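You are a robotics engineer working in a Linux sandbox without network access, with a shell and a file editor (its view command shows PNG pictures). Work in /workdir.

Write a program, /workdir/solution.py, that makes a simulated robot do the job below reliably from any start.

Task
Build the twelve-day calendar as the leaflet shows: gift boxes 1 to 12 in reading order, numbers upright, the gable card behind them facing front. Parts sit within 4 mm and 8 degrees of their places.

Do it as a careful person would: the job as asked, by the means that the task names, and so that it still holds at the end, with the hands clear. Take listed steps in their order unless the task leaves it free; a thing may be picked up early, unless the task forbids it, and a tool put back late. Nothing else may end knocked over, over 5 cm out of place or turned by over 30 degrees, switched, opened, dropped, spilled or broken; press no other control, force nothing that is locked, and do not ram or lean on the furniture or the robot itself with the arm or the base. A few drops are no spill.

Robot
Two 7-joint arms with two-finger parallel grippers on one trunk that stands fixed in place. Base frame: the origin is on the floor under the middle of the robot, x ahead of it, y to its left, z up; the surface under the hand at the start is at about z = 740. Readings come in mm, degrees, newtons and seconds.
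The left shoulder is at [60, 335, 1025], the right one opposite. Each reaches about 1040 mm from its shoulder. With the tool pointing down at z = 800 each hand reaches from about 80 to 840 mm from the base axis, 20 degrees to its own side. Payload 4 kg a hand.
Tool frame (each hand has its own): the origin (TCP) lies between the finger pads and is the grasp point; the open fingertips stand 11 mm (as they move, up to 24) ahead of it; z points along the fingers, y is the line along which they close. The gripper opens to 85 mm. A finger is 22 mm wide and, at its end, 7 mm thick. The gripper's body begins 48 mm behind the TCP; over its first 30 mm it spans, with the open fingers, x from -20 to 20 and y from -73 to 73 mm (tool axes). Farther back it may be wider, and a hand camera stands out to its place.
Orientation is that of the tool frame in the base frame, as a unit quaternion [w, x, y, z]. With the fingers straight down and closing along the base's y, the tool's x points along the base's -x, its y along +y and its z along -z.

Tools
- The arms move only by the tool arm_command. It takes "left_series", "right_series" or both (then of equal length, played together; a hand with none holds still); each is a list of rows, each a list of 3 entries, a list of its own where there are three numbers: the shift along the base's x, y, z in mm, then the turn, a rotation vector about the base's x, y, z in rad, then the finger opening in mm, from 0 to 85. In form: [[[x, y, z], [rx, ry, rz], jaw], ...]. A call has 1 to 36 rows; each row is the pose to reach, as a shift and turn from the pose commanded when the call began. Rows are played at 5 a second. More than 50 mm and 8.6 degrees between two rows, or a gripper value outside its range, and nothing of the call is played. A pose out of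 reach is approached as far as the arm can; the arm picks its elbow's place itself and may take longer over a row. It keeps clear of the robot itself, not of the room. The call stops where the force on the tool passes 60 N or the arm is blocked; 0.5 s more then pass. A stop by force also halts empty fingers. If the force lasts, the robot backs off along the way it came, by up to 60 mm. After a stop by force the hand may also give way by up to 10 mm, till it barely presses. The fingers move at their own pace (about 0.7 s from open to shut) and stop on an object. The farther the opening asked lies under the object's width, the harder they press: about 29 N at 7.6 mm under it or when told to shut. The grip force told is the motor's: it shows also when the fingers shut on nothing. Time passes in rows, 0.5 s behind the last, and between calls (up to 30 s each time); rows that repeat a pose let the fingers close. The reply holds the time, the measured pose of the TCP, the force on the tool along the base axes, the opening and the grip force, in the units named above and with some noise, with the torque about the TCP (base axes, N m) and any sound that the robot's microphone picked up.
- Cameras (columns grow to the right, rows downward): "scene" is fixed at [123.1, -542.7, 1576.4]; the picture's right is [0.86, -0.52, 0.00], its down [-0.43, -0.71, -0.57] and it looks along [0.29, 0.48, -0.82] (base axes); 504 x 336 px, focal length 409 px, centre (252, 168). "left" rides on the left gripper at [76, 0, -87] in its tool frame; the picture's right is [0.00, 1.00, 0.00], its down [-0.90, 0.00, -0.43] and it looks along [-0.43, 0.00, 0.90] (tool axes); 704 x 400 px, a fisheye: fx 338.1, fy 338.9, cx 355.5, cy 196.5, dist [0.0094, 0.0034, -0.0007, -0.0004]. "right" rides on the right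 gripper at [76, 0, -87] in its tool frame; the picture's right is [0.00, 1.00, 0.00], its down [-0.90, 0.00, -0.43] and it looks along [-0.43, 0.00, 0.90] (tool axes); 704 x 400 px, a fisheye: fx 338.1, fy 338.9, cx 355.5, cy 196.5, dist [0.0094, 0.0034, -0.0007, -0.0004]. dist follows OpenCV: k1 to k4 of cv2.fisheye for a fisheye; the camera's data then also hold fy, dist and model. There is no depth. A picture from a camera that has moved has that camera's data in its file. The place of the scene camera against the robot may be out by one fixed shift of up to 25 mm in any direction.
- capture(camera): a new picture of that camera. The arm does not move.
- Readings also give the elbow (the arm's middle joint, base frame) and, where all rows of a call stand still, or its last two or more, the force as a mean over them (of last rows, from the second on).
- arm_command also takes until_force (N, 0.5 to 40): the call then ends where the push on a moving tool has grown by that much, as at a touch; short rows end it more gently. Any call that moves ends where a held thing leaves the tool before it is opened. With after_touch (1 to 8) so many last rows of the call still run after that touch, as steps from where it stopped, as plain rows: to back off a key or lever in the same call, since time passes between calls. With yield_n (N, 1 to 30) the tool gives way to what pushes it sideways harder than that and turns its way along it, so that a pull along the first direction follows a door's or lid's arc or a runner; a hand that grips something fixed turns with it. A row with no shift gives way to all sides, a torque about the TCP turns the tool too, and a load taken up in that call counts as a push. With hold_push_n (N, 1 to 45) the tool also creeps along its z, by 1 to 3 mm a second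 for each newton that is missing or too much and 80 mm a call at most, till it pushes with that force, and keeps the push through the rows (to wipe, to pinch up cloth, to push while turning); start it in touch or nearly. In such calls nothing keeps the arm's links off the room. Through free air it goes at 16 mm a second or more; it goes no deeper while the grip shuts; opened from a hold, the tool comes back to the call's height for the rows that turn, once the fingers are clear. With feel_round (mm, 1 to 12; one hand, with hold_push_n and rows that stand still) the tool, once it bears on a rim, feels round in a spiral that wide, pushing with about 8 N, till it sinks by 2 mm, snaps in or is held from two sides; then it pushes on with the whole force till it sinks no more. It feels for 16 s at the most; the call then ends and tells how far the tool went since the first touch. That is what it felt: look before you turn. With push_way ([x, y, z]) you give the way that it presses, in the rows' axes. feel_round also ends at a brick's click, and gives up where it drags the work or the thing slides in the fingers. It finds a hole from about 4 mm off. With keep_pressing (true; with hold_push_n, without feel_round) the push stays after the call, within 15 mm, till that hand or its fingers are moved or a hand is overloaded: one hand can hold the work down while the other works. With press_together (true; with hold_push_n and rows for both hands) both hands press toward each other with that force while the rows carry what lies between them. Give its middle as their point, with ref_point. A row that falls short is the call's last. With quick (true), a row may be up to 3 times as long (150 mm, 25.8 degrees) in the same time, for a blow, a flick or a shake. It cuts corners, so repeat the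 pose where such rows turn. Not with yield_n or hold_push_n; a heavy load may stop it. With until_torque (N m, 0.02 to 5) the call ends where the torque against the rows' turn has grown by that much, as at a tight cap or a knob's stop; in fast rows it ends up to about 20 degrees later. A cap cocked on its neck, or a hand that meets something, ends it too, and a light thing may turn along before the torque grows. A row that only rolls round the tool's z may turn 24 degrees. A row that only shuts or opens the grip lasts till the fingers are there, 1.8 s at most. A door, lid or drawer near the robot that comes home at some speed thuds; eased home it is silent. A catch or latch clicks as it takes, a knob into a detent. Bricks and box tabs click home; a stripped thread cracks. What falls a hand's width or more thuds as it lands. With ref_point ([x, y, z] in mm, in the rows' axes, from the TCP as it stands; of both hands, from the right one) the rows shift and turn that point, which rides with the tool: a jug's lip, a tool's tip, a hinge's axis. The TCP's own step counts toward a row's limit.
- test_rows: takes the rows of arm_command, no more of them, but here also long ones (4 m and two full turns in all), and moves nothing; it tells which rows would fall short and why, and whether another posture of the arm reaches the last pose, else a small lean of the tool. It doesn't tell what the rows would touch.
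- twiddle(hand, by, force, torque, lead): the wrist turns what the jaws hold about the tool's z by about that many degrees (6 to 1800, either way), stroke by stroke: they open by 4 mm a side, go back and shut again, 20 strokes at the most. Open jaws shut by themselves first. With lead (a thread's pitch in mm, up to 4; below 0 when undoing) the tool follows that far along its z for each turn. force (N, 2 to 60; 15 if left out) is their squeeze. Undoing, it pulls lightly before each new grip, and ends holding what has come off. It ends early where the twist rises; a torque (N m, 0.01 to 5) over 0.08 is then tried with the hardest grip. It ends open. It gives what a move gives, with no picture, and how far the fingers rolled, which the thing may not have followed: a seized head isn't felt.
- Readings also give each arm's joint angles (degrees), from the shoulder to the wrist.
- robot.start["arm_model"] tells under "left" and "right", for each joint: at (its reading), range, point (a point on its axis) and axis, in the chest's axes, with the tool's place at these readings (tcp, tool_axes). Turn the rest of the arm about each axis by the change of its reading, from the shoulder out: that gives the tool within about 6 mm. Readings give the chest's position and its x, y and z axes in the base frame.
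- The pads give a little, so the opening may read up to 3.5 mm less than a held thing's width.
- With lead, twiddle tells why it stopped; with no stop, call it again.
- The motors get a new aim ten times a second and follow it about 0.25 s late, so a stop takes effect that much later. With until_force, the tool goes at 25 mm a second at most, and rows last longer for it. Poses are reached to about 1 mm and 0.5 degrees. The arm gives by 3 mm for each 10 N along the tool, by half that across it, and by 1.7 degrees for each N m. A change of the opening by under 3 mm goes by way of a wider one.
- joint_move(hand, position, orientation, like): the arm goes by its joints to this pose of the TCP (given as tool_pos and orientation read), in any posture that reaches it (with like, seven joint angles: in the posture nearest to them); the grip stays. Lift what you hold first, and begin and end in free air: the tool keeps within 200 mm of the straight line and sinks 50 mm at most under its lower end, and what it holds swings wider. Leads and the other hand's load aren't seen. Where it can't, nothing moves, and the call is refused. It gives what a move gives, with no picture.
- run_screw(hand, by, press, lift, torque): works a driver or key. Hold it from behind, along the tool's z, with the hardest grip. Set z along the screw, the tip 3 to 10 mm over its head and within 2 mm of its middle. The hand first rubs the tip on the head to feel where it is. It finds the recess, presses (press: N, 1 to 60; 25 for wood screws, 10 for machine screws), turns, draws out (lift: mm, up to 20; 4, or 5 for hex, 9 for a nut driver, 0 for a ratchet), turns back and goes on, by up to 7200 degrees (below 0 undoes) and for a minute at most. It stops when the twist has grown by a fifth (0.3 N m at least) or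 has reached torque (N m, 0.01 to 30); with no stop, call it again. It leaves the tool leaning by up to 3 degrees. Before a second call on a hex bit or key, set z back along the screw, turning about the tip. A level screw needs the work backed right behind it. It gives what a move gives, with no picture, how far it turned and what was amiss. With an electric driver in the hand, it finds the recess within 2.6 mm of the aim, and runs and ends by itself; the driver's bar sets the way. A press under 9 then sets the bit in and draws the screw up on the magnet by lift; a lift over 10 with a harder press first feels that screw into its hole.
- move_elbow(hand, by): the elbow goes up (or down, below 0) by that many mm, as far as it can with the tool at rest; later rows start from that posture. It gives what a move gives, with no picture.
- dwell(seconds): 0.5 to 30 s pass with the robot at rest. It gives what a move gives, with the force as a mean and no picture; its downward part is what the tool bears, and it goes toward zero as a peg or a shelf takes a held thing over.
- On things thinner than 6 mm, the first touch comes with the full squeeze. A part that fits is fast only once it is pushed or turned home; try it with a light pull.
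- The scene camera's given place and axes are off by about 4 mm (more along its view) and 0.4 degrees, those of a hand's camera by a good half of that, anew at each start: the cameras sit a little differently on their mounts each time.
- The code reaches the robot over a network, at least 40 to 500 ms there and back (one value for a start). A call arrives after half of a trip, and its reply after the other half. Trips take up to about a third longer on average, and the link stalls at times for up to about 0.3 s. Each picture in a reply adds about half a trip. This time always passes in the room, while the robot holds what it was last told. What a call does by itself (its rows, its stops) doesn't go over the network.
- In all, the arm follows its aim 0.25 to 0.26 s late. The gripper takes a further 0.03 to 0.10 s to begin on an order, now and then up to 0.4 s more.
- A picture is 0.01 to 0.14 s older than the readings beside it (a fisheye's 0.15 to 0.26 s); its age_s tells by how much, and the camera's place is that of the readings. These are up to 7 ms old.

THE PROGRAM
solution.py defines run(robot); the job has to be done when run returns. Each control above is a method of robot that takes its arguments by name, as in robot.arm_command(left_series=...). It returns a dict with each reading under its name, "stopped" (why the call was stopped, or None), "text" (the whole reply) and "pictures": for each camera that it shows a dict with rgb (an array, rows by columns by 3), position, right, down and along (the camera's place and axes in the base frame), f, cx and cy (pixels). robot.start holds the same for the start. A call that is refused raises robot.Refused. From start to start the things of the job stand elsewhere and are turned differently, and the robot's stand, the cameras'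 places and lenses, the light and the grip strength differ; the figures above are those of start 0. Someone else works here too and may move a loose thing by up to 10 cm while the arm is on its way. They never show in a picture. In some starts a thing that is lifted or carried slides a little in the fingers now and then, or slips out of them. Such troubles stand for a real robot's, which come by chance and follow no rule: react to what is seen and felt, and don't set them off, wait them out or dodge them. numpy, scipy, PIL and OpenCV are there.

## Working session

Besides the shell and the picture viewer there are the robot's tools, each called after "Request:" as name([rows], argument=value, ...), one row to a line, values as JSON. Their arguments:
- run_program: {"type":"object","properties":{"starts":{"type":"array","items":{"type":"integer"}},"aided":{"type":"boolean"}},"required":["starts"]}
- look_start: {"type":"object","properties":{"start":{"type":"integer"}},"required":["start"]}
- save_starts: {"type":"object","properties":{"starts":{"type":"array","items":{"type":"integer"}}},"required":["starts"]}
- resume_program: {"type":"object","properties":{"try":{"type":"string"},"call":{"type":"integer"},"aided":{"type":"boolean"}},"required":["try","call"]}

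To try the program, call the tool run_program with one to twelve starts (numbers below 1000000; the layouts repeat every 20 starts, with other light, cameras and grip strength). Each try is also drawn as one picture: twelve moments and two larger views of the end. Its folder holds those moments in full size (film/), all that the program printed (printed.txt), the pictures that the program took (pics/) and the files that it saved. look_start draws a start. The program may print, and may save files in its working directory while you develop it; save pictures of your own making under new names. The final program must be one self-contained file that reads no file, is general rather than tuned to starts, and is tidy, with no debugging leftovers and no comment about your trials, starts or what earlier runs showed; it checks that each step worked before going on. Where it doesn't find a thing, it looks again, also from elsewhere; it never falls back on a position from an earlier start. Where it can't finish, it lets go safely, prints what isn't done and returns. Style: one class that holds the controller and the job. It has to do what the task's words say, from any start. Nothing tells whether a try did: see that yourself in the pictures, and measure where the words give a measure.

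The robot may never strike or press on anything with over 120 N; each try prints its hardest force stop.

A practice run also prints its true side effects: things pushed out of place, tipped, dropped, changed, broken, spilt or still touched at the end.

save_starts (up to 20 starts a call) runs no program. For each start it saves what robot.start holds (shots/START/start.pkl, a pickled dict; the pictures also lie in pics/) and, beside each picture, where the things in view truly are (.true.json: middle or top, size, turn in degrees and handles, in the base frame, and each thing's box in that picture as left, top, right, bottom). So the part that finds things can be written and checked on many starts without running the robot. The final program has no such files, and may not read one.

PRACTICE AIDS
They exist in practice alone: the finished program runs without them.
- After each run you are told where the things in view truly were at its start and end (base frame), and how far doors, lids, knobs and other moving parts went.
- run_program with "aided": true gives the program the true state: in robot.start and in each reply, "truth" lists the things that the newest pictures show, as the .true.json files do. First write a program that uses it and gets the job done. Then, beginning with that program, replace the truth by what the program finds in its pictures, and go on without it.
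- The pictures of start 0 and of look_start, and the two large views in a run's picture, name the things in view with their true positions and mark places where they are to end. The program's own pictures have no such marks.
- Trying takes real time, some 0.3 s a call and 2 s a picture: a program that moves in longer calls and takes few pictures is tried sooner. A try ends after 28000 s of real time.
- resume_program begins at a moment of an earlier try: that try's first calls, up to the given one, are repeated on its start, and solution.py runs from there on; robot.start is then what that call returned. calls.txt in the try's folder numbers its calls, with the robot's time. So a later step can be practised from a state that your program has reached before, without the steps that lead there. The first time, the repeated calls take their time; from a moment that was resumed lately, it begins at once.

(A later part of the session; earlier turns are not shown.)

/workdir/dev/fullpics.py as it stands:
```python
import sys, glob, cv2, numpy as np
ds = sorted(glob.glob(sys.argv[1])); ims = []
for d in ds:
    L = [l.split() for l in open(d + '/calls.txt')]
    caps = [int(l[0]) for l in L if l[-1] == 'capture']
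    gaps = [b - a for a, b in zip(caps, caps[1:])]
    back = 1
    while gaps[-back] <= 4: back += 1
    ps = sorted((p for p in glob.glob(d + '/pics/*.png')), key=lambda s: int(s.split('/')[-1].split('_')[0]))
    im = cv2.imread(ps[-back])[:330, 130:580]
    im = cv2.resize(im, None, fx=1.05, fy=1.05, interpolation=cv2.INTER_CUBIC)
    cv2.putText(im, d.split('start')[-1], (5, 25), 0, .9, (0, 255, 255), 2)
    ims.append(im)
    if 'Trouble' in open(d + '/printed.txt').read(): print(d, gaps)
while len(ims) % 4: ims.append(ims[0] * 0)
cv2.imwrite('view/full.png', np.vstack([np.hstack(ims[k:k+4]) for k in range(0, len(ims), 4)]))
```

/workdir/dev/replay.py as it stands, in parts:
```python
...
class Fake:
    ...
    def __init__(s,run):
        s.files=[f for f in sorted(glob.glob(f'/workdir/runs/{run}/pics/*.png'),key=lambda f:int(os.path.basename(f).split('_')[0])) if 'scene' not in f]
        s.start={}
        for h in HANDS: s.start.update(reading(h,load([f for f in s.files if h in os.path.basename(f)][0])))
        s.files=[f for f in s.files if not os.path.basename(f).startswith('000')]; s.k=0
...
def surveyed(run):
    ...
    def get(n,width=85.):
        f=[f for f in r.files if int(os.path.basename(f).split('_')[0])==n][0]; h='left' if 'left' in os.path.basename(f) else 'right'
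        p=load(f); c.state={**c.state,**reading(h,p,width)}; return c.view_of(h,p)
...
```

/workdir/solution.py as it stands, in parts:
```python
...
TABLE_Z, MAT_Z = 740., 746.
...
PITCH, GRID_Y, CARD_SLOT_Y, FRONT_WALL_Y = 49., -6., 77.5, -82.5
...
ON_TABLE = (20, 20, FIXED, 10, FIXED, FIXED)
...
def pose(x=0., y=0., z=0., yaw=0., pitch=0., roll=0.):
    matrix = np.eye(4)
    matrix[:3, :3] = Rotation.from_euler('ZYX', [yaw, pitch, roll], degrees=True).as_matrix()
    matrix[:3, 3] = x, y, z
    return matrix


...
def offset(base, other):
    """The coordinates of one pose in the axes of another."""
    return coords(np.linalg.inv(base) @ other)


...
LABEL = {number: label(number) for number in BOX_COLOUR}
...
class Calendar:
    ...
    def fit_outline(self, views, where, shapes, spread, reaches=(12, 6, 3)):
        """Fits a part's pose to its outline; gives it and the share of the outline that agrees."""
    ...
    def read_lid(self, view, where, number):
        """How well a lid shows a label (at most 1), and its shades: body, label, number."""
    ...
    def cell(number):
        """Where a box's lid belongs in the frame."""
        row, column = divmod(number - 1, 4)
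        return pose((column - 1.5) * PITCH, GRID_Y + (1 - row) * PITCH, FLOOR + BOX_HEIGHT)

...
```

View /workdir/view/full.png

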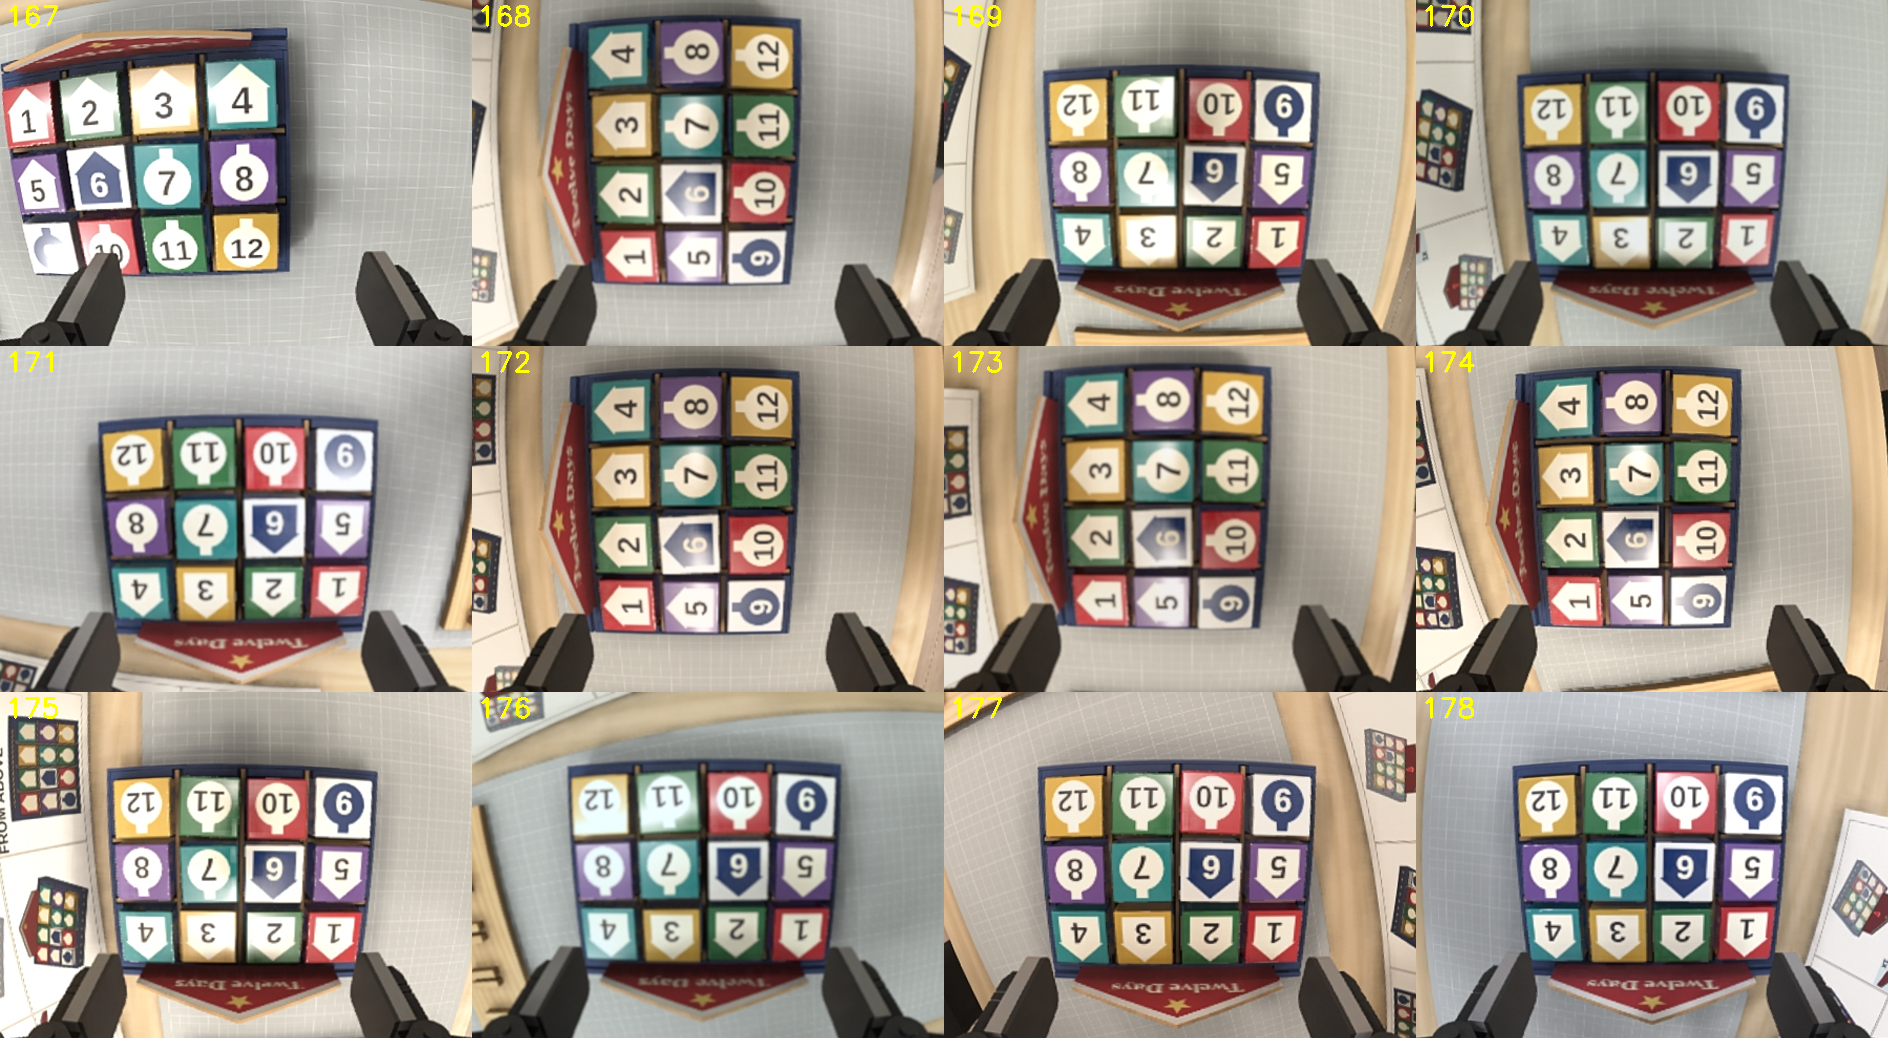

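Request:
run_program(starts=[179,180,181,182,183,184,185,186,187])

```text
start 179: the program ran to its end; ended at 774 s after 348 calls; force stops 0; side effects: none; picture: runs/049_start179/film.png
truly, at the start (base frame, mm): calendar frame middle [531.0, -20.0, 764.0], turned -90.0 degrees; long divider middle [517.0, 235.0, 773.0], turned -90.0 degrees; long divider middle [567.0, 235.0, 773.0], turned -90.0 degrees; short divider middle [367.0, 237.0, 773.0], turned -90.0 degrees; short divider middle [417.0, 236.0, 773.0], turned -90.0 degrees; short divider middle [467.0, 236.0, 773.0], turned -90.0 degrees; gable card middle [617.0, 235.0, 812.0], turned -90.0 degrees; gift box middle [602.0, -275.0, 769.0], turned -95.0 degrees; gift box middle [442.0, -354.0, 769.0], turned -90.0 degrees; gift box middle [348.0, -154.0, 769.0], turned 17.0 degrees; gift box middle [522.0, -275.0, 769.0], turned -91.0 degrees; gift box middle [358.0, -218.0, 769.0], turned -86.0 degrees; gift box middle [423.0, -185.0, 769.0], turned -22.0 degrees; gift box middle [584.0, -344.0, 769.0], turned -4.0 degrees; gift box middle [522.0, -355.0, 769.0], turned -93.0 degrees; gift box middle [442.0, -274.0, 769.0], turned -88.0 degrees
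truly, at the end (base frame, mm): calendar frame middle [529.0, -22.0, 764.0], turned -90.0 degrees; long divider middle [547.0, -22.0, 767.0], turned -90.0 degrees; long divider middle [499.0, -22.0, 767.0], turned -90.0 degrees; short divider middle [523.0, -72.0, 767.0], turned -180.0 degrees; short divider middle [523.0, -22.0, 767.0], turned -180.0 degrees; short divider middle [523.0, 26.0, 767.0], turned -180.0 degrees; gable card middle [606.0, -23.0, 806.0], turned -90.0 degrees; gift box middle [571.0, 50.0, 775.0], turned -90.0 degrees; gift box middle [571.0, 2.0, 775.0], turned -89.0 degrees; gift box middle [571.0, -46.0, 775.0], turned -90.0 degrees; gift box middle [572.0, -97.0, 775.0], turned -90.0 degrees; gift box middle [522.0, 52.0, 775.0], turned -90.0 degrees; gift box middle [523.0, 2.0, 775.0], turned -89.0 degrees; gift box middle [523.0, -47.0, 775.0], turned -88.0 degrees; gift box middle [524.0, -96.0, 775.0], turned -87.0 degrees; gift box middle [475.0, 51.0, 775.0], turned -89.0 degrees
The calendar is built.

start 180: the program ran to its end; ended at 590 s after 336 calls; force stops 0; side effects: none; picture: runs/049_start180/film.png
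truly, at the start (base frame, mm): calendar frame middle [521.0, -61.0, 764.0], turned -89.0 degrees; long divider middle [500.0, 194.0, 773.0], turned -89.0 degrees; long divider middle [550.0, 195.0, 773.0], turned -89.0 degrees; short divider middle [350.0, 191.0, 773.0], turned -89.0 degrees; short divider middle [400.0, 192.0, 773.0], turned -89.0 degrees; short divider middle [450.0, 193.0, 773.0], turned -89.0 degrees; gable card middle [600.0, 195.0, 812.0], turned -89.0 degrees; gift box middle [599.0, -315.0, 769.0], turned -94.0 degrees; gift box middle [440.0, -397.0, 769.0], turned -89.0 degrees; gift box middle [367.0, -113.0, 769.0], turned 91.0 degrees; gift box middle [519.0, -316.0, 769.0], turned -90.0 degrees; gift box middle [353.0, -264.0, 769.0], turned -85.0 degrees; gift box middle [438.0, -237.0, 769.0], turned -91.0 degrees; gift box middle [600.0, -395.0, 769.0], turned -176.0 degrees; gift box middle [520.0, -396.0, 769.0], turned -92.0 degrees; gift box middle [439.0, -317.0, 769.0], turned -87.0 degrees
truly, at the end (base frame, mm): calendar frame middle [519.0, -59.0, 764.0], turned -88.0 degrees; long divider middle [538.0, -58.0, 767.0], turned -88.0 degrees; long divider middle [489.0, -59.0, 767.0], turned -88.0 degrees; short divider middle [515.0, -108.0, 767.0], turned 2.0 degrees; short divider middle [513.0, -59.0, 767.0], turned -178.0 degrees; short divider middle [511.0, -10.0, 767.0], turned -178.0 degrees; gable card middle [596.0, -57.0, 806.0], turned -88.0 degrees; gift box middle [561.0, 15.0, 775.0], turned -88.0 degrees; gift box middle [561.0, -33.0, 775.0], turned -88.0 degrees; gift box middle [564.0, -81.0, 775.0], turned -88.0 degrees; gift box middle [565.0, -131.0, 775.0], turned -88.0 degrees; gift box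 middle [511.0, 14.0, 775.0], turned -88.0 degrees; gift box middle [511.0, -34.0, 775.0], turned -88.0 degrees; gift box middle [513.0, -83.0, 775.0], turned -87.0 degrees; gift box middle [516.0, -133.0, 775.0], turned -90.0 degrees; gift box middle [461.0, 13.0, 775.0], turned -88.0 degrees
The calendar is built.

start 181: the program ran to its end; ended at 707 s after 369 calls; force stops 0; side effects: none; picture: runs/049_start181/film.png
truly, at the start (base frame, mm): calendar frame middle [636.0, 125.0, 764.0], turned -89.0 degrees; long divider middle [615.0, 380.0, 773.0], turned -89.0 degrees; long divider middle [665.0, 381.0, 773.0], turned -89.0 degrees; short divider middle [465.0, 377.0, 773.0], turned -89.0 degrees; short divider middle [515.0, 378.0, 773.0], turned -89.0 degrees; short divider middle [565.0, 379.0, 773.0], turned -89.0 degrees; gable card middle [715.0, 382.0, 812.0], turned -89.0 degrees; gift box middle [727.0, -117.0, 769.0], turned 178.0 degrees; gift box middle [556.0, -211.0, 769.0], turned -89.0 degrees; gift box middle [466.0, 62.0, 769.0], turned 6.0 degrees; gift box middle [634.0, -130.0, 769.0], turned -90.0 degrees; gift box middle [485.0, -77.0, 769.0], turned 155.0 degrees; gift box middle [553.0, -51.0, 769.0], turned -91.0 degrees; gift box middle [716.0, -208.0, 769.0], turned -176.0 degrees; gift box middle [636.0, -210.0, 769.0], turned -92.0 degrees; gift box middle [554.0, -131.0, 769.0], turned -87.0 degrees
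truly, at the end (base frame, mm): calendar frame middle [634.0, 125.0, 764.0], turned -89.0 degrees; long divider middle [652.0, 125.0, 767.0], turned -89.0 degrees; long divider middle [604.0, 124.0, 767.0], turned -89.0 degrees; short divider middle [629.0, 76.0, 767.0], turned -179.0 degrees; short divider middle [628.0, 125.0, 767.0], turned -179.0 degrees; short divider middle [627.0, 174.0, 767.0], turned -179.0 degrees; gable card middle [711.0, 126.0, 806.0], turned -89.0 degrees; gift box middle [675.0, 198.0, 775.0], turned -89.0 degrees; gift box middle [675.0, 149.0, 775.0], turned -89.0 degrees; gift box middle [677.0, 102.0, 775.0], turned -88.0 degrees; gift box middle [677.0, 54.0, 775.0], turned -89.0 degrees; gift box middle [625.0, 197.0, 775.0], turned -88.0 degrees; gift box middle [628.0, 151.0, 775.0], turned -89.0 degrees; gift box middle [628.0, 101.0, 775.0], turned -88.0 degrees; gift box middle [629.0, 51.0, 775.0], turned -90.0 degrees; gift box middle [577.0, 198.0, 775.0], turned -88.0 degrees
The calendar is built.

start 182: the program ran to its end; ended at 673 s after 363 calls; force stops 0; side effects: none; picture: runs/049_start182/film.png
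truly, at the start (base frame, mm): calendar frame middle [623.0, 77.0, 764.0], turned -89.0 degrees; long divider middle [604.0, 331.0, 773.0], turned -89.0 degrees; long divider middle [654.0, 332.0, 773.0], turned -89.0 degrees; short divider middle [454.0, 330.0, 773.0], turned -89.0 degrees; short divider middle [504.0, 330.0, 773.0], turned -89.0 degrees; short divider middle [554.0, 331.0, 773.0], turned -89.0 degrees; gable card middle [704.0, 332.0, 812.0], turned -89.0 degrees; gift box middle [699.0, -178.0, 769.0], turned -94.0 degrees; gift box middle [541.0, -275.0, 769.0], turned -143.0 degrees; gift box middle [462.0, -6.0, 769.0], turned 62.0 degrees; gift box middle [619.0, -179.0, 769.0], turned -90.0 degrees; gift box middle [453.0, -125.0, 769.0], turned -85.0 degrees; gift box middle [538.0, -99.0, 769.0], turned -91.0 degrees; gift box middle [690.0, -256.0, 769.0], turned 24.0 degrees; gift box middle [620.0, -259.0, 769.0], turned -92.0 degrees; gift box middle [539.0, -179.0, 769.0], turned -87.0 degrees
truly, at the end (base frame, mm): calendar frame middle [622.0, 75.0, 764.0], turned -89.0 degrees; long divider middle [640.0, 76.0, 767.0], turned -89.0 degrees; long divider middle [591.0, 74.0, 767.0], turned -89.0 degrees; short divider middle [617.0, 26.0, 767.0], turned -179.0 degrees; short divider middle [616.0, 75.0, 767.0], turned -179.0 degrees; short divider middle [615.0, 124.0, 767.0], turned -179.0 degrees; gable card middle [699.0, 77.0, 806.0], turned -89.0 degrees; gift box middle [663.0, 149.0, 775.0], turned -89.0 degrees; gift box middle [663.0, 100.0, 775.0], turned -89.0 degrees; gift box middle [667.0, 52.0, 775.0], turned -88.0 degrees; gift box middle [666.0, 3.0, 775.0], turned -89.0 degrees; gift box middle [614.0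, 148.0, 775.0], turned -88.0 degrees; gift box middle [615.0, 100.0, 775.0], turned -89.0 degrees; gift box middle [617.0, 51.0, 775.0], turned -88.0 degrees; gift box middle [617.0, 0.0, 775.0], turned -90.0 degrees; gift box middle [565.0, 149.0, 775.0], turned -89.0 degrees
The calendar is built.

start 183: the program ran to its end; ended at 826 s after 381 calls; force stops 0; side effects: none; picture: runs/049_start183/film.png
truly, at the start (base frame, mm): calendar frame middle [561.0, -53.0, 764.0], turned 103.0 degrees; long divider middle [570.0, 189.0, 773.0], turned -93.0 degrees; long divider middle [619.0, 186.0, 773.0], turned -93.0 degrees; short divider middle [420.0, 196.0, 773.0], turned -93.0 degrees; short divider middle [470.0, 193.0, 773.0], turned -93.0 degrees; short divider middle [520.0, 191.0, 773.0], turned -93.0 degrees; gable card middle [669.0, 184.0, 812.0], turned -93.0 degrees; gift box middle [636.0, -325.0, 769.0], turned -98.0 degrees; gift box middle [472.0, -397.0, 769.0], turned -93.0 degrees; gift box middle [400.0, -119.0, 769.0], turned 2.0 degrees; gift box middle [571.0, -313.0, 769.0], turned 1.0 degrees; gift box middle [393.0, -259.0, 769.0], turned -89.0 degrees; gift box middle [480.0, -238.0, 769.0], turned -95.0 degrees; gift box middle [632.0, -405.0, 769.0], turned -180.0 degrees; gift box middle [557.0, -382.0, 769.0], turned 132.0 degrees; gift box middle [479.0, -299.0, 769.0], turned 70.0 degrees
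truly, at the end (base frame, mm): calendar frame middle [563.0, -54.0, 764.0], turned 102.0 degrees; long divider middle [545.0, -58.0, 767.0], turned -78.0 degrees; long divider middle [592.0, -48.0, 767.0], turned -78.0 degrees; short divider middle [559.0, -6.0, 767.0], turned -168.0 degrees; short divider middle [568.0, -53.0, 767.0], turned -168.0 degrees; short divider middle [579.0, -100.0, 767.0], turned -168.0 degrees; gable card middle [487.0, -71.0, 806.0], turned 102.0 degrees; gift box middle [537.0, -135.0, 775.0], turned 102.0 degrees; gift box middle [526.0, -88.0, 775.0], turned 103.0 degrees; gift box middle [516.0, -40.0, 775.0], turned 103.0 degrees; gift box middle [505.0, 8.0, 775.0], turned 103.0 degrees; gift box middle [584.0, -124.0, 775.0], turned 104.0 degrees; gift box middle [573.0, -76.0, 775.0], turned 100.0 degrees; gift box middle [563.0, -29.0, 775.0], turned 102.0 degrees; gift box middle [553.0, 19.0, 775.0], turned 102.0 degrees; gift box middle [632.0, -113.0, 775.0], turned 102.0 degrees
Trouble: a part has slipped out of the fingers.
The calendar is built.

start 184: the program ran to its end; ended at 628 s after 336 calls; force stops 0; side effects: none; picture: runs/049_start184/film.png
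truly, at the start (base frame, mm): calendar frame middle [532.0, 9.0, 764.0], turned 164.0 degrees; long divider middle [517.0, 281.0, 773.0], turned -91.0 degrees; long divider middle [567.0, 281.0, 773.0], turned -91.0 degrees; short divider middle [367.0, 284.0, 773.0], turned -91.0 degrees; short divider middle [417.0, 283.0, 773.0], turned -91.0 degrees; short divider middle [467.0, 282.0, 773.0], turned -91.0 degrees; gable card middle [617.0, 280.0, 812.0], turned -91.0 degrees; gift box middle [600.0, -230.0, 769.0], turned -96.0 degrees; gift box middle [439.0, -308.0, 769.0], turned -91.0 degrees; gift box middle [369.0, -109.0, 769.0], turned 88.0 degrees; gift box middle [520.0, -229.0, 769.0], turned -92.0 degrees; gift box middle [356.0, -171.0, 769.0], turned -87.0 degrees; gift box middle [441.0, -148.0, 769.0], turned -93.0 degrees; gift box middle [599.0, -310.0, 769.0], turned -178.0 degrees; gift box middle [519.0, -309.0, 769.0], turned -94.0 degrees; gift box middle [440.0, -228.0, 769.0], turned -89.0 degrees
truly, at the end (base frame, mm): calendar frame middle [533.0, 11.0, 764.0], turned 164.0 degrees; long divider middle [528.0, -7.0, 767.0], turned 164.0 degrees; long divider middle [541.0, 40.0, 767.0], turned 164.0 degrees; short divider middle [487.0, 30.0, 767.0], turned -106.0 degrees; short divider middle [534.0, 17.0, 767.0], turned -106.0 degrees; short divider middle [581.0, 3.0, 767.0], turned -106.0 degrees; gable card middle [513.0, -63.0, 806.0], turned 164.0 degrees; gift box middle [591.0, -51.0, 775.0], turned 164.0 degrees; gift box middle [544.0, -38.0, 775.0], turned 164.0 degrees; gift box middle [496.0, -24.0, 775.0], turned 165.0 degrees; gift box middle [451.0, -11.0, 775.0], turned 165.0 degrees; gift box middle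 [605.0, -2.0, 775.0], turned 164.0 degrees; gift box middle [557.0, 9.0, 775.0], turned 165.0 degrees; gift box middle [511.0, 23.0, 775.0], turned 164.0 degrees; gift box middle [464.0, 37.0, 775.0], turned 164.0 degrees; gift box middle [617.0, 44.0, 775.0], turned 164.0 degrees
The calendar is built.

start 185: the program ran to its end; ended at 682 s after 364 calls; force stops 0; side effects: none; picture: runs/049_start185/film.png
truly, at the start (base frame, mm): calendar frame middle [583.0, -14.0, 764.0], turned -89.0 degrees; long divider middle [561.0, 241.0, 773.0], turned -89.0 degrees; long divider middle [611.0, 242.0, 773.0], turned -89.0 degrees; short divider middle [411.0, 237.0, 773.0], turned -89.0 degrees; short divider middle [461.0, 239.0, 773.0], turned -89.0 degrees; short divider middle [511.0, 240.0, 773.0], turned -89.0 degrees; gable card middle [661.0, 243.0, 812.0], turned -89.0 degrees; gift box middle [663.0, -267.0, 769.0], turned -94.0 degrees; gift box middle [505.0, -351.0, 769.0], turned -89.0 degrees; gift box middle [413.0, -78.0, 769.0], turned 6.0 degrees; gift box middle [568.0, -259.0, 769.0], turned -124.0 degrees; gift box middle [417.0, -218.0, 769.0], turned -85.0 degrees; gift box middle [501.0, -191.0, 769.0], turned -91.0 degrees; gift box middle [665.0, -347.0, 769.0], turned -176.0 degrees; gift box middle [585.0, -349.0, 769.0], turned -92.0 degrees; gift box middle [503.0, -271.0, 769.0], turned -87.0 degrees
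truly, at the end (base frame, mm): calendar frame middle [584.0, -15.0, 764.0], turned -89.0 degrees; long divider middle [602.0, -14.0, 767.0], turned -89.0 degrees; long divider middle [553.0, -15.0, 767.0], turned -89.0 degrees; short divider middle [579.0, -63.0, 767.0], turned -179.0 degrees; short divider middle [578.0, -14.0, 767.0], turned -179.0 degrees; short divider middle [577.0, 35.0, 767.0], turned -179.0 degrees; gable card middle [661.0, -13.0, 806.0], turned -89.0 degrees; gift box middle [626.0, 59.0, 775.0], turned -89.0 degrees; gift box middle [627.0, 10.0, 775.0], turned -89.0 degrees; gift box middle [628.0, -38.0, 775.0], turned -89.0 degrees; gift box middle [628.0, -87.0, 775.0], turned -89.0 degrees; gift box middle [576.0, 58.0, 775.0], turned -89.0 degrees; gift box middle [579.0, 11.0, 775.0], turned -89.0 degrees; gift box middle [578.0, -39.0, 775.0], turned -91.0 degrees; gift box middle [579.0, -88.0, 775.0], turned -91.0 degrees; gift box middle [527.0, 58.0, 775.0], turned -88.0 degrees
The calendar is built.

start 186: the program ran to its end; ended at 655 s after 346 calls; force stops 0; side effects: none; picture: runs/049_start186/film.png
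truly, at the start (base frame, mm): calendar frame middle [577.0, 68.0, 764.0], turned -91.0 degrees; long divider middle [567.0, 324.0, 773.0], turned -91.0 degrees; long divider middle [617.0, 322.0, 773.0], turned -91.0 degrees; short divider middle [417.0, 328.0, 773.0], turned -91.0 degrees; short divider middle [467.0, 326.0, 773.0], turned -91.0 degrees; short divider middle [517.0, 325.0, 773.0], turned -91.0 degrees; gable card middle [667.0, 321.0, 812.0], turned -91.0 degrees; gift box middle [644.0, -188.0, 769.0], turned -96.0 degrees; gift box middle [482.0, -264.0, 769.0], turned -91.0 degrees; gift box middle [402.0, -20.0, 769.0], turned 76.0 degrees; gift box middle [564.0, -186.0, 769.0], turned -92.0 degrees; gift box middle [401.0, -127.0, 769.0], turned -87.0 degrees; gift box middle [486.0, -104.0, 769.0], turned -93.0 degrees; gift box middle [642.0, -268.0, 769.0], turned -178.0 degrees; gift box middle [547.0, -253.0, 769.0], turned -54.0 degrees; gift box middle [484.0, -184.0, 769.0], turned -89.0 degrees
truly, at the end (base frame, mm): calendar frame middle [577.0, 67.0, 764.0], turned -91.0 degrees; long divider middle [595.0, 67.0, 767.0], turned -91.0 degrees; long divider middle [546.0, 68.0, 767.0], turned -91.0 degrees; short divider middle [570.0, 19.0, 767.0], turned 179.0 degrees; short divider middle [571.0, 67.0, 767.0], turned 179.0 degrees; short divider middle [572.0, 116.0, 767.0], turned 179.0 degrees; gable card middle [654.0, 65.0, 806.0], turned -91.0 degrees; gift box middle [622.0, 140.0, 775.0], turned -91.0 degrees; gift box middle [620.0, 91.0, 775.0], turned -92.0 degrees; gift box middle [620.0, 42.0, 775.0], turned -91.0 degrees; gift box middle [619.0, -8.0, 775.0], turned -92.0 degrees; gift box middle [573.0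, 141.0, 775.0], turned -91.0 degrees; gift box middle [571.0, 92.0, 775.0], turned -94.0 degrees; gift box middle [570.0, 43.0, 775.0], turned -91.0 degrees; gift box middle [569.0, -6.0, 775.0], turned -94.0 degrees; gift box middle [524.0, 142.0, 775.0], turned -91.0 degrees
Trouble: a part has slipped out of the fingers.
The calendar is built.

start 187: the program ran to its end; ended at 686 s after 360 calls; force stops 0; side effects: none; picture: runs/049_start187/film.png
truly, at the start (base frame, mm): calendar frame middle [577.0, -85.0, 764.0], turned -88.0 degrees; long divider middle [552.0, 170.0, 773.0], turned -88.0 degrees; long divider middle [602.0, 171.0, 773.0], turned -88.0 degrees; short divider middle [402.0, 165.0, 773.0], turned -88.0 degrees; short divider middle [452.0, 166.0, 773.0], turned -88.0 degrees; short divider middle [502.0, 168.0, 773.0], turned -88.0 degrees; gable card middle [652.0, 173.0, 812.0], turned -88.0 degrees; gift box middle [659.0, -337.0, 769.0], turned -93.0 degrees; gift box middle [502.0, -422.0, 769.0], turned -88.0 degrees; gift box middle [407.0, -185.0, 769.0], turned -19.0 degrees; gift box middle [579.0, -340.0, 769.0], turned -89.0 degrees; gift box middle [412.0, -290.0, 769.0], turned -84.0 degrees; gift box middle [496.0, -262.0, 769.0], turned -90.0 degrees; gift box middle [662.0, -417.0, 769.0], turned -175.0 degrees; gift box middle [582.0, -420.0, 769.0], turned -91.0 degrees; gift box middle [510.0, -340.0, 769.0], turned 87.0 degrees
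truly, at the end (base frame, mm): calendar frame middle [575.0, -83.0, 764.0], turned -88.0 degrees; long divider middle [593.0, -82.0, 767.0], turned -88.0 degrees; long divider middle [544.0, -84.0, 767.0], turned -88.0 degrees; short divider middle [570.0, -133.0, 767.0], turned 2.0 degrees; short divider middle [568.0, -83.0, 767.0], turned -178.0 degrees; short divider middle [567.0, -34.0, 767.0], turned -177.0 degrees; gable card middle [652.0, -80.0, 806.0], turned -88.0 degrees; gift box middle [616.0, -8.0, 775.0], turned -88.0 degrees; gift box middle [616.0, -56.0, 775.0], turned -88.0 degrees; gift box middle [620.0, -105.0, 775.0], turned -88.0 degrees; gift box middle [621.0, -154.0, 775.0], turned -87.0 degrees; gift box middle [565.0, -10.0, 775.0], turned -88.0 degrees; gift box middle [568.0, -58.0, 775.0], turned -88.0 degrees; gift box middle [571.0, -107.0, 775.0], turned -86.0 degrees; gift box middle [571.0, -158.0, 775.0], turned -87.0 degrees; gift box middle [516.0, -13.0, 775.0], turned -88.0 degrees
The calendar is built.
```

```bash
cd /workdir && python3 dev/fullpics.py 'runs/049_*' | cut -c1-260; cmp solution.py runs/049_start187/solution.py && echo "solution.py is the tested file"; cd dev && cat > t37.py <<'E'
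from replay import *
# true end poses: frame; 2 long; 3 short; card; boxes 1-9
T={
167:"578 -86 -88|596 -85 -88|547 -87 -88|574 -135 2|572 -86 2|570 -37 -178|655 -83 -87|618 -11 -88|620 -60 -87|622 -109 -88|624 -158 -88|568 -12 -87|572 -62 -87|572 -110 -90|575 -159 -88|519 -14 -88",
168:"619 23 -88|638 24 -88|588 23 -88|614 -26 -179|613 24 -178|612 72 -179|696 25 -88|659 98 -88|661 49 -90|662 0 -89|666 -50 -88|610 96 -88|612 48 -89|613 0 -89|615 -51 -87|563 96 -88",
169:"569 57 2|568 76 -178|570 27 -178|618 53 -88|569 51 -88|520 50 -88|567 135 2|493 98 3|542 99 2|592 101 2|641 102 2|496 49 2|546 49 1|594 53 2|642 54 2|499 0 2",
170:"550 -69 1|550 -51 -179|550 -100 -179|599 -75 -89|550 -75 -89|501 -75 -89|549 8 1|477 -28 0|525 -26 1|574 -26 1|621 -27 1|476 -77 1|525 -75 1|576 -75 0|623 -74 1|477 -124 1",
171:"483 -56 -84|502 -55 -84|453 -59 -84|482 -106 6|478 -57 -174|473 -8 -174|560 -48 -84|519 22 -84|524 -27 -84|529 -77 -85|534 -127 -84|471 17 -84|475 -32 -83|481 -80 -84|483 -130 -83|422 12 -84",
172:"581 74 -92|600 73 -92|550 75 -92|574 25 178|575 74 178|577 123 178|658 72 -92|627 145 -91|625 97 -91|624 47 -92|621 0 -92|578 147 -92|576 98 -89|574 49 -92|572 1 -91|528 148 -92",
173:"480 31 -91|499 30 -91|450 31 -91|473 -18 179|474 31 179|476 80 179|557 29 -91|525 103 -91|524 53 -91|522 5 -91|521 -44 -91|477 105 -91|475 55 -90|473 6 -91|472 -43 -91|428 107 -91",
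174:"536 36 -99|554 33 -99|505 41 -99|521 -11 171|530 37 171|537 85 171|612 24 -99|589 103 -99|581 54 -99|575 6 -99|567 -43 -99|541 109 -99|536 61 -99|525 14 -98|519 -37 -99|493 117 -99",
175:"561 124 -1|561 142 179|560 94 179|610 117 -91|561 118 -92|512 119 -91|563 201 -1|489 169 -1|536 168 -1|587 167 -1|635 167 -1|487 118 -1|537 118 -1|584 118 0|634 115 -1|486 69 -1",
176:"629 7 80|611 10 -100|659 2 -100|643 55 170|635 7 170|627 -42 170|554 21 80|573 -58 80|583 -9 80|590 39 80|599 87 80|622 -66 80|630 -18 81|640 31 81|648 79 81|670 -74 79",
177:"529 159 165|525 142 165|537 189 165|483 178 -105|531 165 -105|578 152 -105|510 84 165|590 98 165|543 111 165|494 124 166|447 136 165|602 147 165|554 159 164|507 172 166|460 183 164|615 193 166",
178:"539 12 -171|542 -6 -170|534 42 -170|489 10 -81|537 18 -81|586 26 -81|553 -64 -170|618 -17 -171|570 -26 -170|522 -34 -170|473 -42 -170|611 30 -171|562 22 -172|514 14 -172|466 6 -173|603 79 -170",
179:"529 -22 -90|547 -22 -90|499 -22 -90|523 -72 -180|523 -22 -180|523 26 -180|606 -23 -90|571 50 -90|571 2 -89|571 -46 -90|572 -97 -90|522 52 -90|523 2 -89|523 -47 -88|524 -96 -87|475 51 -89",
180:"519 -59 -88|538 -58 -88|489 -59 -88|515 -108 2|513 -59 -178|511 -10 -178|596 -57 -88|561 15 -88|561 -33 -88|564 -81 -88|565 -131 -88|511 14 -88|511 -34 -88|513 -83 -87|516 -133 -90|461 13 -88",
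181:"634 125 -89|652 125 -89|604 124 -89|629 76 -179|628 125 -179|627 174 -179|711 126 -89|675 198 -89|675 149 -89|677 102 -88|677 54 -89|625 197 -88|628 151 -89|628 101 -88|629 51 -90|577 198 -88",
182:"622 75 -89|640 76 -89|591 74 -89|617 26 -179|616 75 -179|615 124 -179|699 77 -89|663 149 -89|663 100 -89|667 52 -88|666 3 -89|614 148 -88|615 100 -89|617 51 -88|617 0 -90|565 149 -89",
183:"563 -54 102|545 -58 -78|592 -48 -78|559 -6 -168|568 -53 -168|579 -100 -168|487 -71 102|537 -135 102|526 -88 103|516 -40 103|505 8 103|584 -124 104|573 -76 100|563 -29 102|553 19 102|632 -113 102",
184:"533 11 164|528 -7 164|541 40 164|487 30 -106|534 17 -106|581 3 -106|513 -63 164|591 -51 164|544 -38 164|496 -24 165|451 -11 165|605 -2 164|557 9 165|511 23 164|464 37 164|617 44 164",
185:"584 -15 -89|602 -14 -89|553 -15 -89|579 -63 -179|578 -14 -179|577 35 -179|661 -13 -89|626 59 -89|627 10 -89|628 -38 -89|628 -87 -89|576 58 -89|579 11 -89|578 -39 -91|579 -88 -91|527 58 -88",
186:"577 67 -91|595 67 -91|546 68 -91|570 19 179|571 67 179|572 116 179|654 65 -91|622 140 -91|620 91 -92|620 42 -91|619 -8 -92|573 141 -91|571 92 -94|570 43 -91|569 -6 -94|524 142 -91",
187:"575 -83 -88|593 -82 -88|544 -84 -88|570 -133 2|568 -83 -178|567 -34 -177|652 -80 -88|616 -8 -88|616 -56 -88|620 -105 -88|621 -154 -87|565 -10 -88|568 -58 -88|571 -107 -86|571 -158 -87|516 -13 -88"}
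for s,t in T.items():
    R=[[float(v) for v in p.split()] for p in t.split('|')]
    F=pose(R[0][0],R[0][1],MAT_Z,R[0][2])
    run=('048' if s<179 else '049')+f'_start{s}'
    try: c,get=surveyed(run)
    except Exception as e: print(s,'replay',repr(e)[:60]); continue
    goals=[(0,GRID_Y+24.5,0,180),(0,GRID_Y-24.5,0,180),(49,GRID_Y,90,180),(0,GRID_Y,90,180),(-49,GRID_Y,90,180),(0,CARD_SLOT_Y,0,360)]+[(*c.cell(n)[:2,3],0,360) for n in range(1,10)]
    d=[];a=[]
    for (x,y,w),(gx,gy,gw,per) in zip(R[1:],goals):
        o=offset(F,pose(x,y,MAT_Z,w)); d.append(np.hypot(o[0]-gx,o[1]-gy)); a.append(abs((o[3]-gw+per/2)%per-per/2))
    # boxes 10-12: label fit in the inspection pictures, relative to the true poses of boxes 5-9
    fs=sorted(glob.glob(f'/workdir/runs/{run}/pics/*.png'),key=lambda f:int(os.path.basename(f).split('_')[0]))[-6:]
    got={}
    for f in fs:
        v=get(int(os.path.basename(f).split('_')[0])); fit={}
        for n in range(5,13):
            w,sh=c.fit_outline([v],F@c.cell(n),[LABEL[n]],ON_TABLE,(8,4,2))
            if sh>.6 and c.read_lid(v,w,n)[0]>.5: fit[n]=w
        ref=[fit[n][:2,3]-R[6+n][:2] for n in range(5,10) if n in fit]
        if len(ref)<3: continue
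        b=np.mean(ref,0)
        for n in (10,11,12):
            if n in fit:
                o=offset(F@c.cell(n),pose(*-b)@fit[n]); got[n]=(np.hypot(*o[:2]),abs(o[3]))
    print(s,'true max %.1f mm %.0f deg'%(max(d),max(a)),'| 10-12:',{n:(round(float(p),1),round(float(q),1)) for n,(p,q) in sorted(got.items())},flush=True)
E
timeout 560 python3 t37.py
```

```text
runs/049_start183 [2, 4, 2, 3, 2, 4, 2, 3, 2, 2, 8, 10, 8, 10, 8, 10, 8, 10, 10, 2, 2, 2, 2, 4, 2, 2, 2, 23, 12, 6, 7, 3, 6, 7, 3, 6, 7, 3, 6, 7, 3, 6, 7, 3, 6, 7, 3, 6, 7, 3, 6, 7, 3, 6, 7, 3, 6, 7, 3, 6, 7, 3, 6, 7, 5, 8, 9, 2]
runs/049_start186 [2, 4, 2, 3, 2, 4, 2, 3, 2, 2, 8, 10, 8, 10, 8, 10, 8, 10, 7, 9, 12, 6, 7, 3, 6, 7, 3, 6, 7, 3, 6, 7, 3, 6, 7, 3, 6, 7, 3, 6, 7, 3, 6, 7, 3, 6, 7, 3, 6, 7, 3, 6, 7, 3, 6, 7, 5, 8, 9, 2]
solution.py is the tested file
167 true max 1.6 mm 2 deg | 10-12: {10: (0.7, 0.1), 11: (0.8, 0.1), 12: (0.8, 0.3)}
168 true max 2.1 mm 2 deg | 10-12: {10: (1.0, 3.1), 11: (1.8, 0.4), 12: (2.0, 1.3)}
169 true max 1.7 mm 1 deg | 10-12: {10: (1.7, 0.5), 11: (1.3, 0.4), 12: (1.8, 0.2)}
170 true max 2.9 mm 1 deg | 10-12: {10: (1.3, 0.4), 11: (0.9, 0.5), 12: (1.1, 1.6)}
171 true max 2.5 mm 1 deg | 10-12: {10: (1.2, 0.6), 11: (0.6, 0.5), 12: (0.7, 1.1)}
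172 true max 1.5 mm 3 deg | 10-12: {10: (0.5, 1.7), 11: (1.1, 2.0), 12: (0.7, 0.3)}
173 true max 2.3 mm 1 deg | 10-12: {10: (1.1, 0.5), 11: (0.2, 0.6), 12: (0.2, 2.1)}
174 true max 2.1 mm 1 deg | 10-12: {10: (1.2, 0.1), 11: (0.8, 0.1), 12: (0.3, 2.1)}
175 true max 1.8 mm 1 deg | 10-12: {10: (1.5, 0.8), 11: (1.3, 2.6), 12: (1.1, 0.5)}
176 true max 1.4 mm 1 deg | 10-12: {10: (0.7, 1.4), 11: (0.8, 1.8), 12: (1.8, 1.0)}
177 true max 1.5 mm 1 deg | 10-12: {10: (0.5, 1.8), 11: (1.2, 2.6), 12: (1.1, 1.5)}
178 true max 2.0 mm 2 deg | 10-12: {10: (0.6, 0.4), 11: (0.8, 2.5), 12: (1.2, 0.2)}
179 true max 1.8 mm 3 deg | 10-12: {10: (0.7, 0.9), 11: (1.4, 1.1), 12: (2.9, 0.1)}
180 true max 1.9 mm 2 deg | 10-12: {10: (0.9, 0.1), 11: (1.7, 0.7), 12: (0.8, 0.2)}
181 true max 2.2 mm 1 deg | 10-12: {10: (1.4, 0.6), 11: (0.6, 0.1), 12: (0.6, 0.4)}
182 true max 1.7 mm 1 deg | 10-12: {10: (0.4, 2.1), 11: (0.9, 0.6), 12: (0.0, 0.8)}
183 true max 1.5 mm 2 deg | 10-12: {10: (0.7, 1.9), 11: (1.3, 0.3), 12: (0.6, 0.2)}
184 true max 1.9 mm 1 deg | 10-12: {10: (0.8, 0.1), 11: (0.7, 0.2), 12: (0.6, 0.0)}
185 true max 2.1 mm 2 deg | 10-12: {10: (0.9, 0.1), 11: (0.8, 0.3), 12: (0.1, 3.1)}
186 true max 0.9 mm 3 deg | 10-12: {10: (1.5, 0.8), 11: (1.3, 0.6), 12: (0.7, 0.7)}
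187 true max 2.1 mm 2 deg | 10-12: {10: (0.8, 0.8), 11: (0.4, 0.2), 12: (0.7, 0.3)}
```

View /workdir/view/full.png

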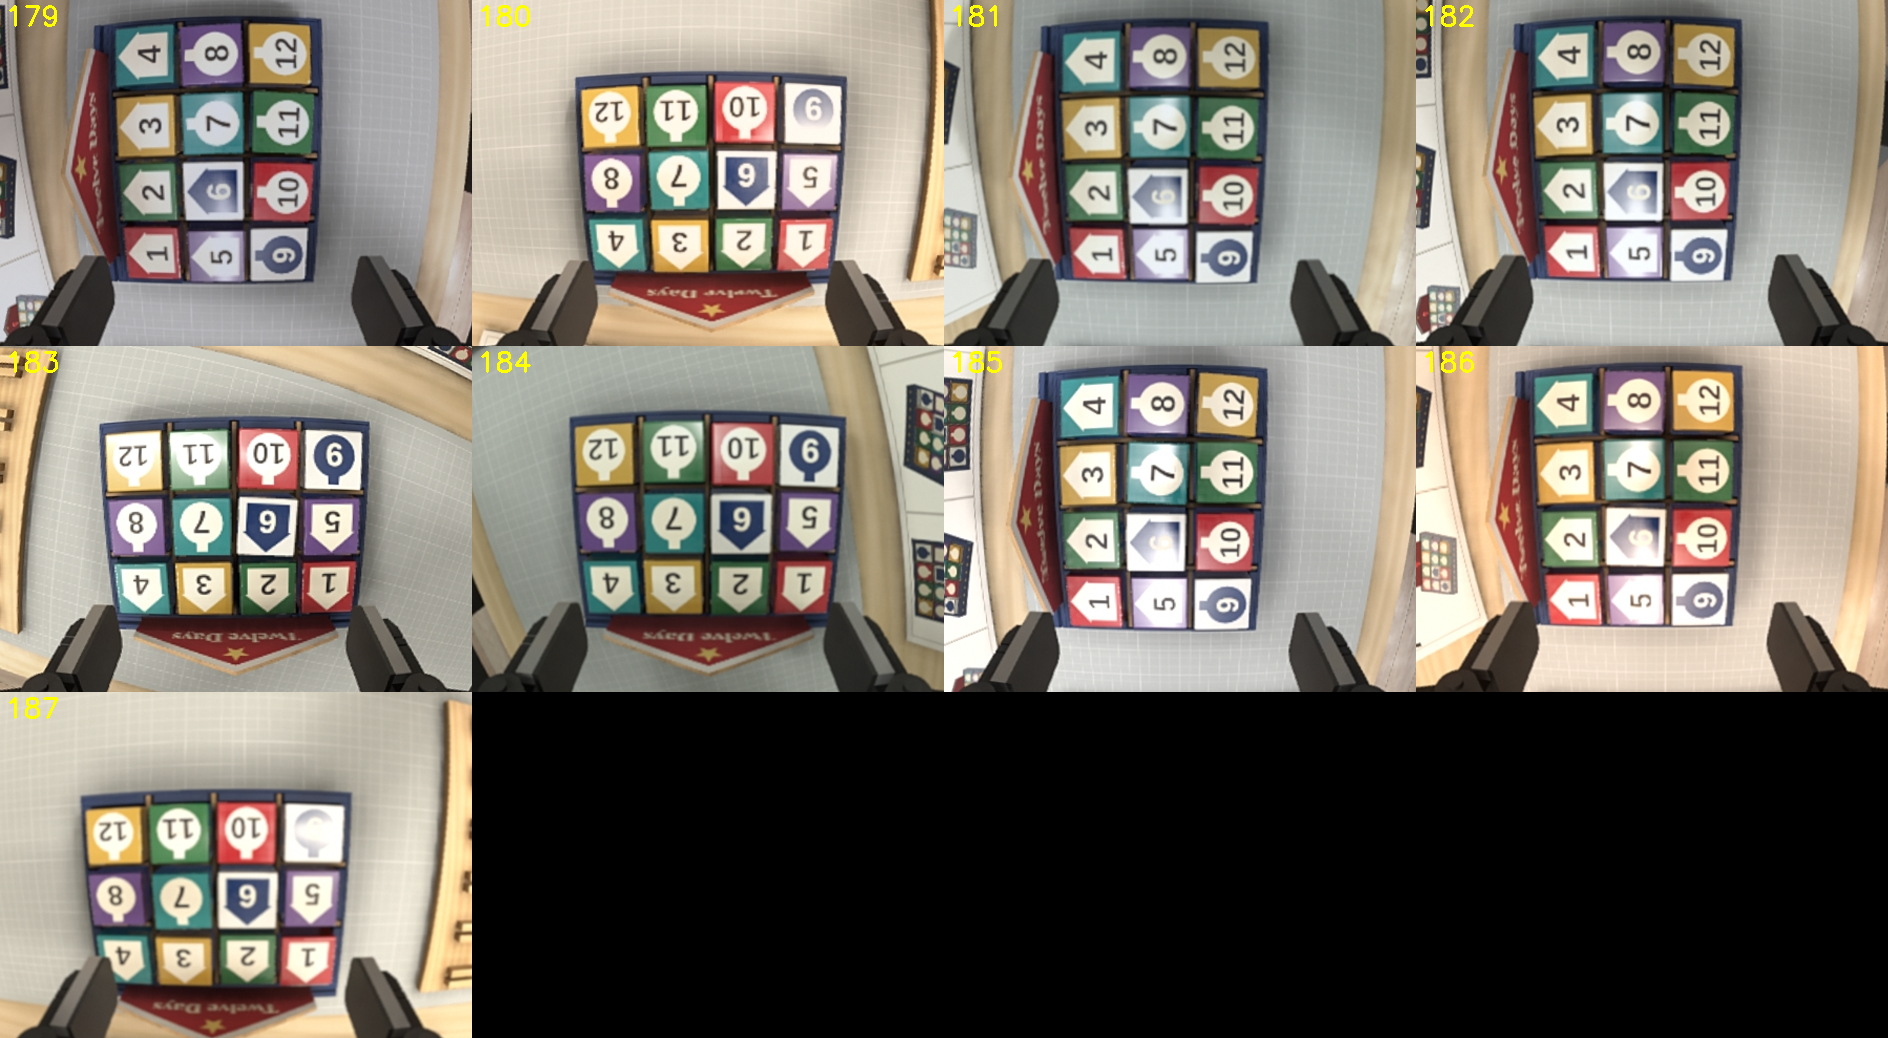

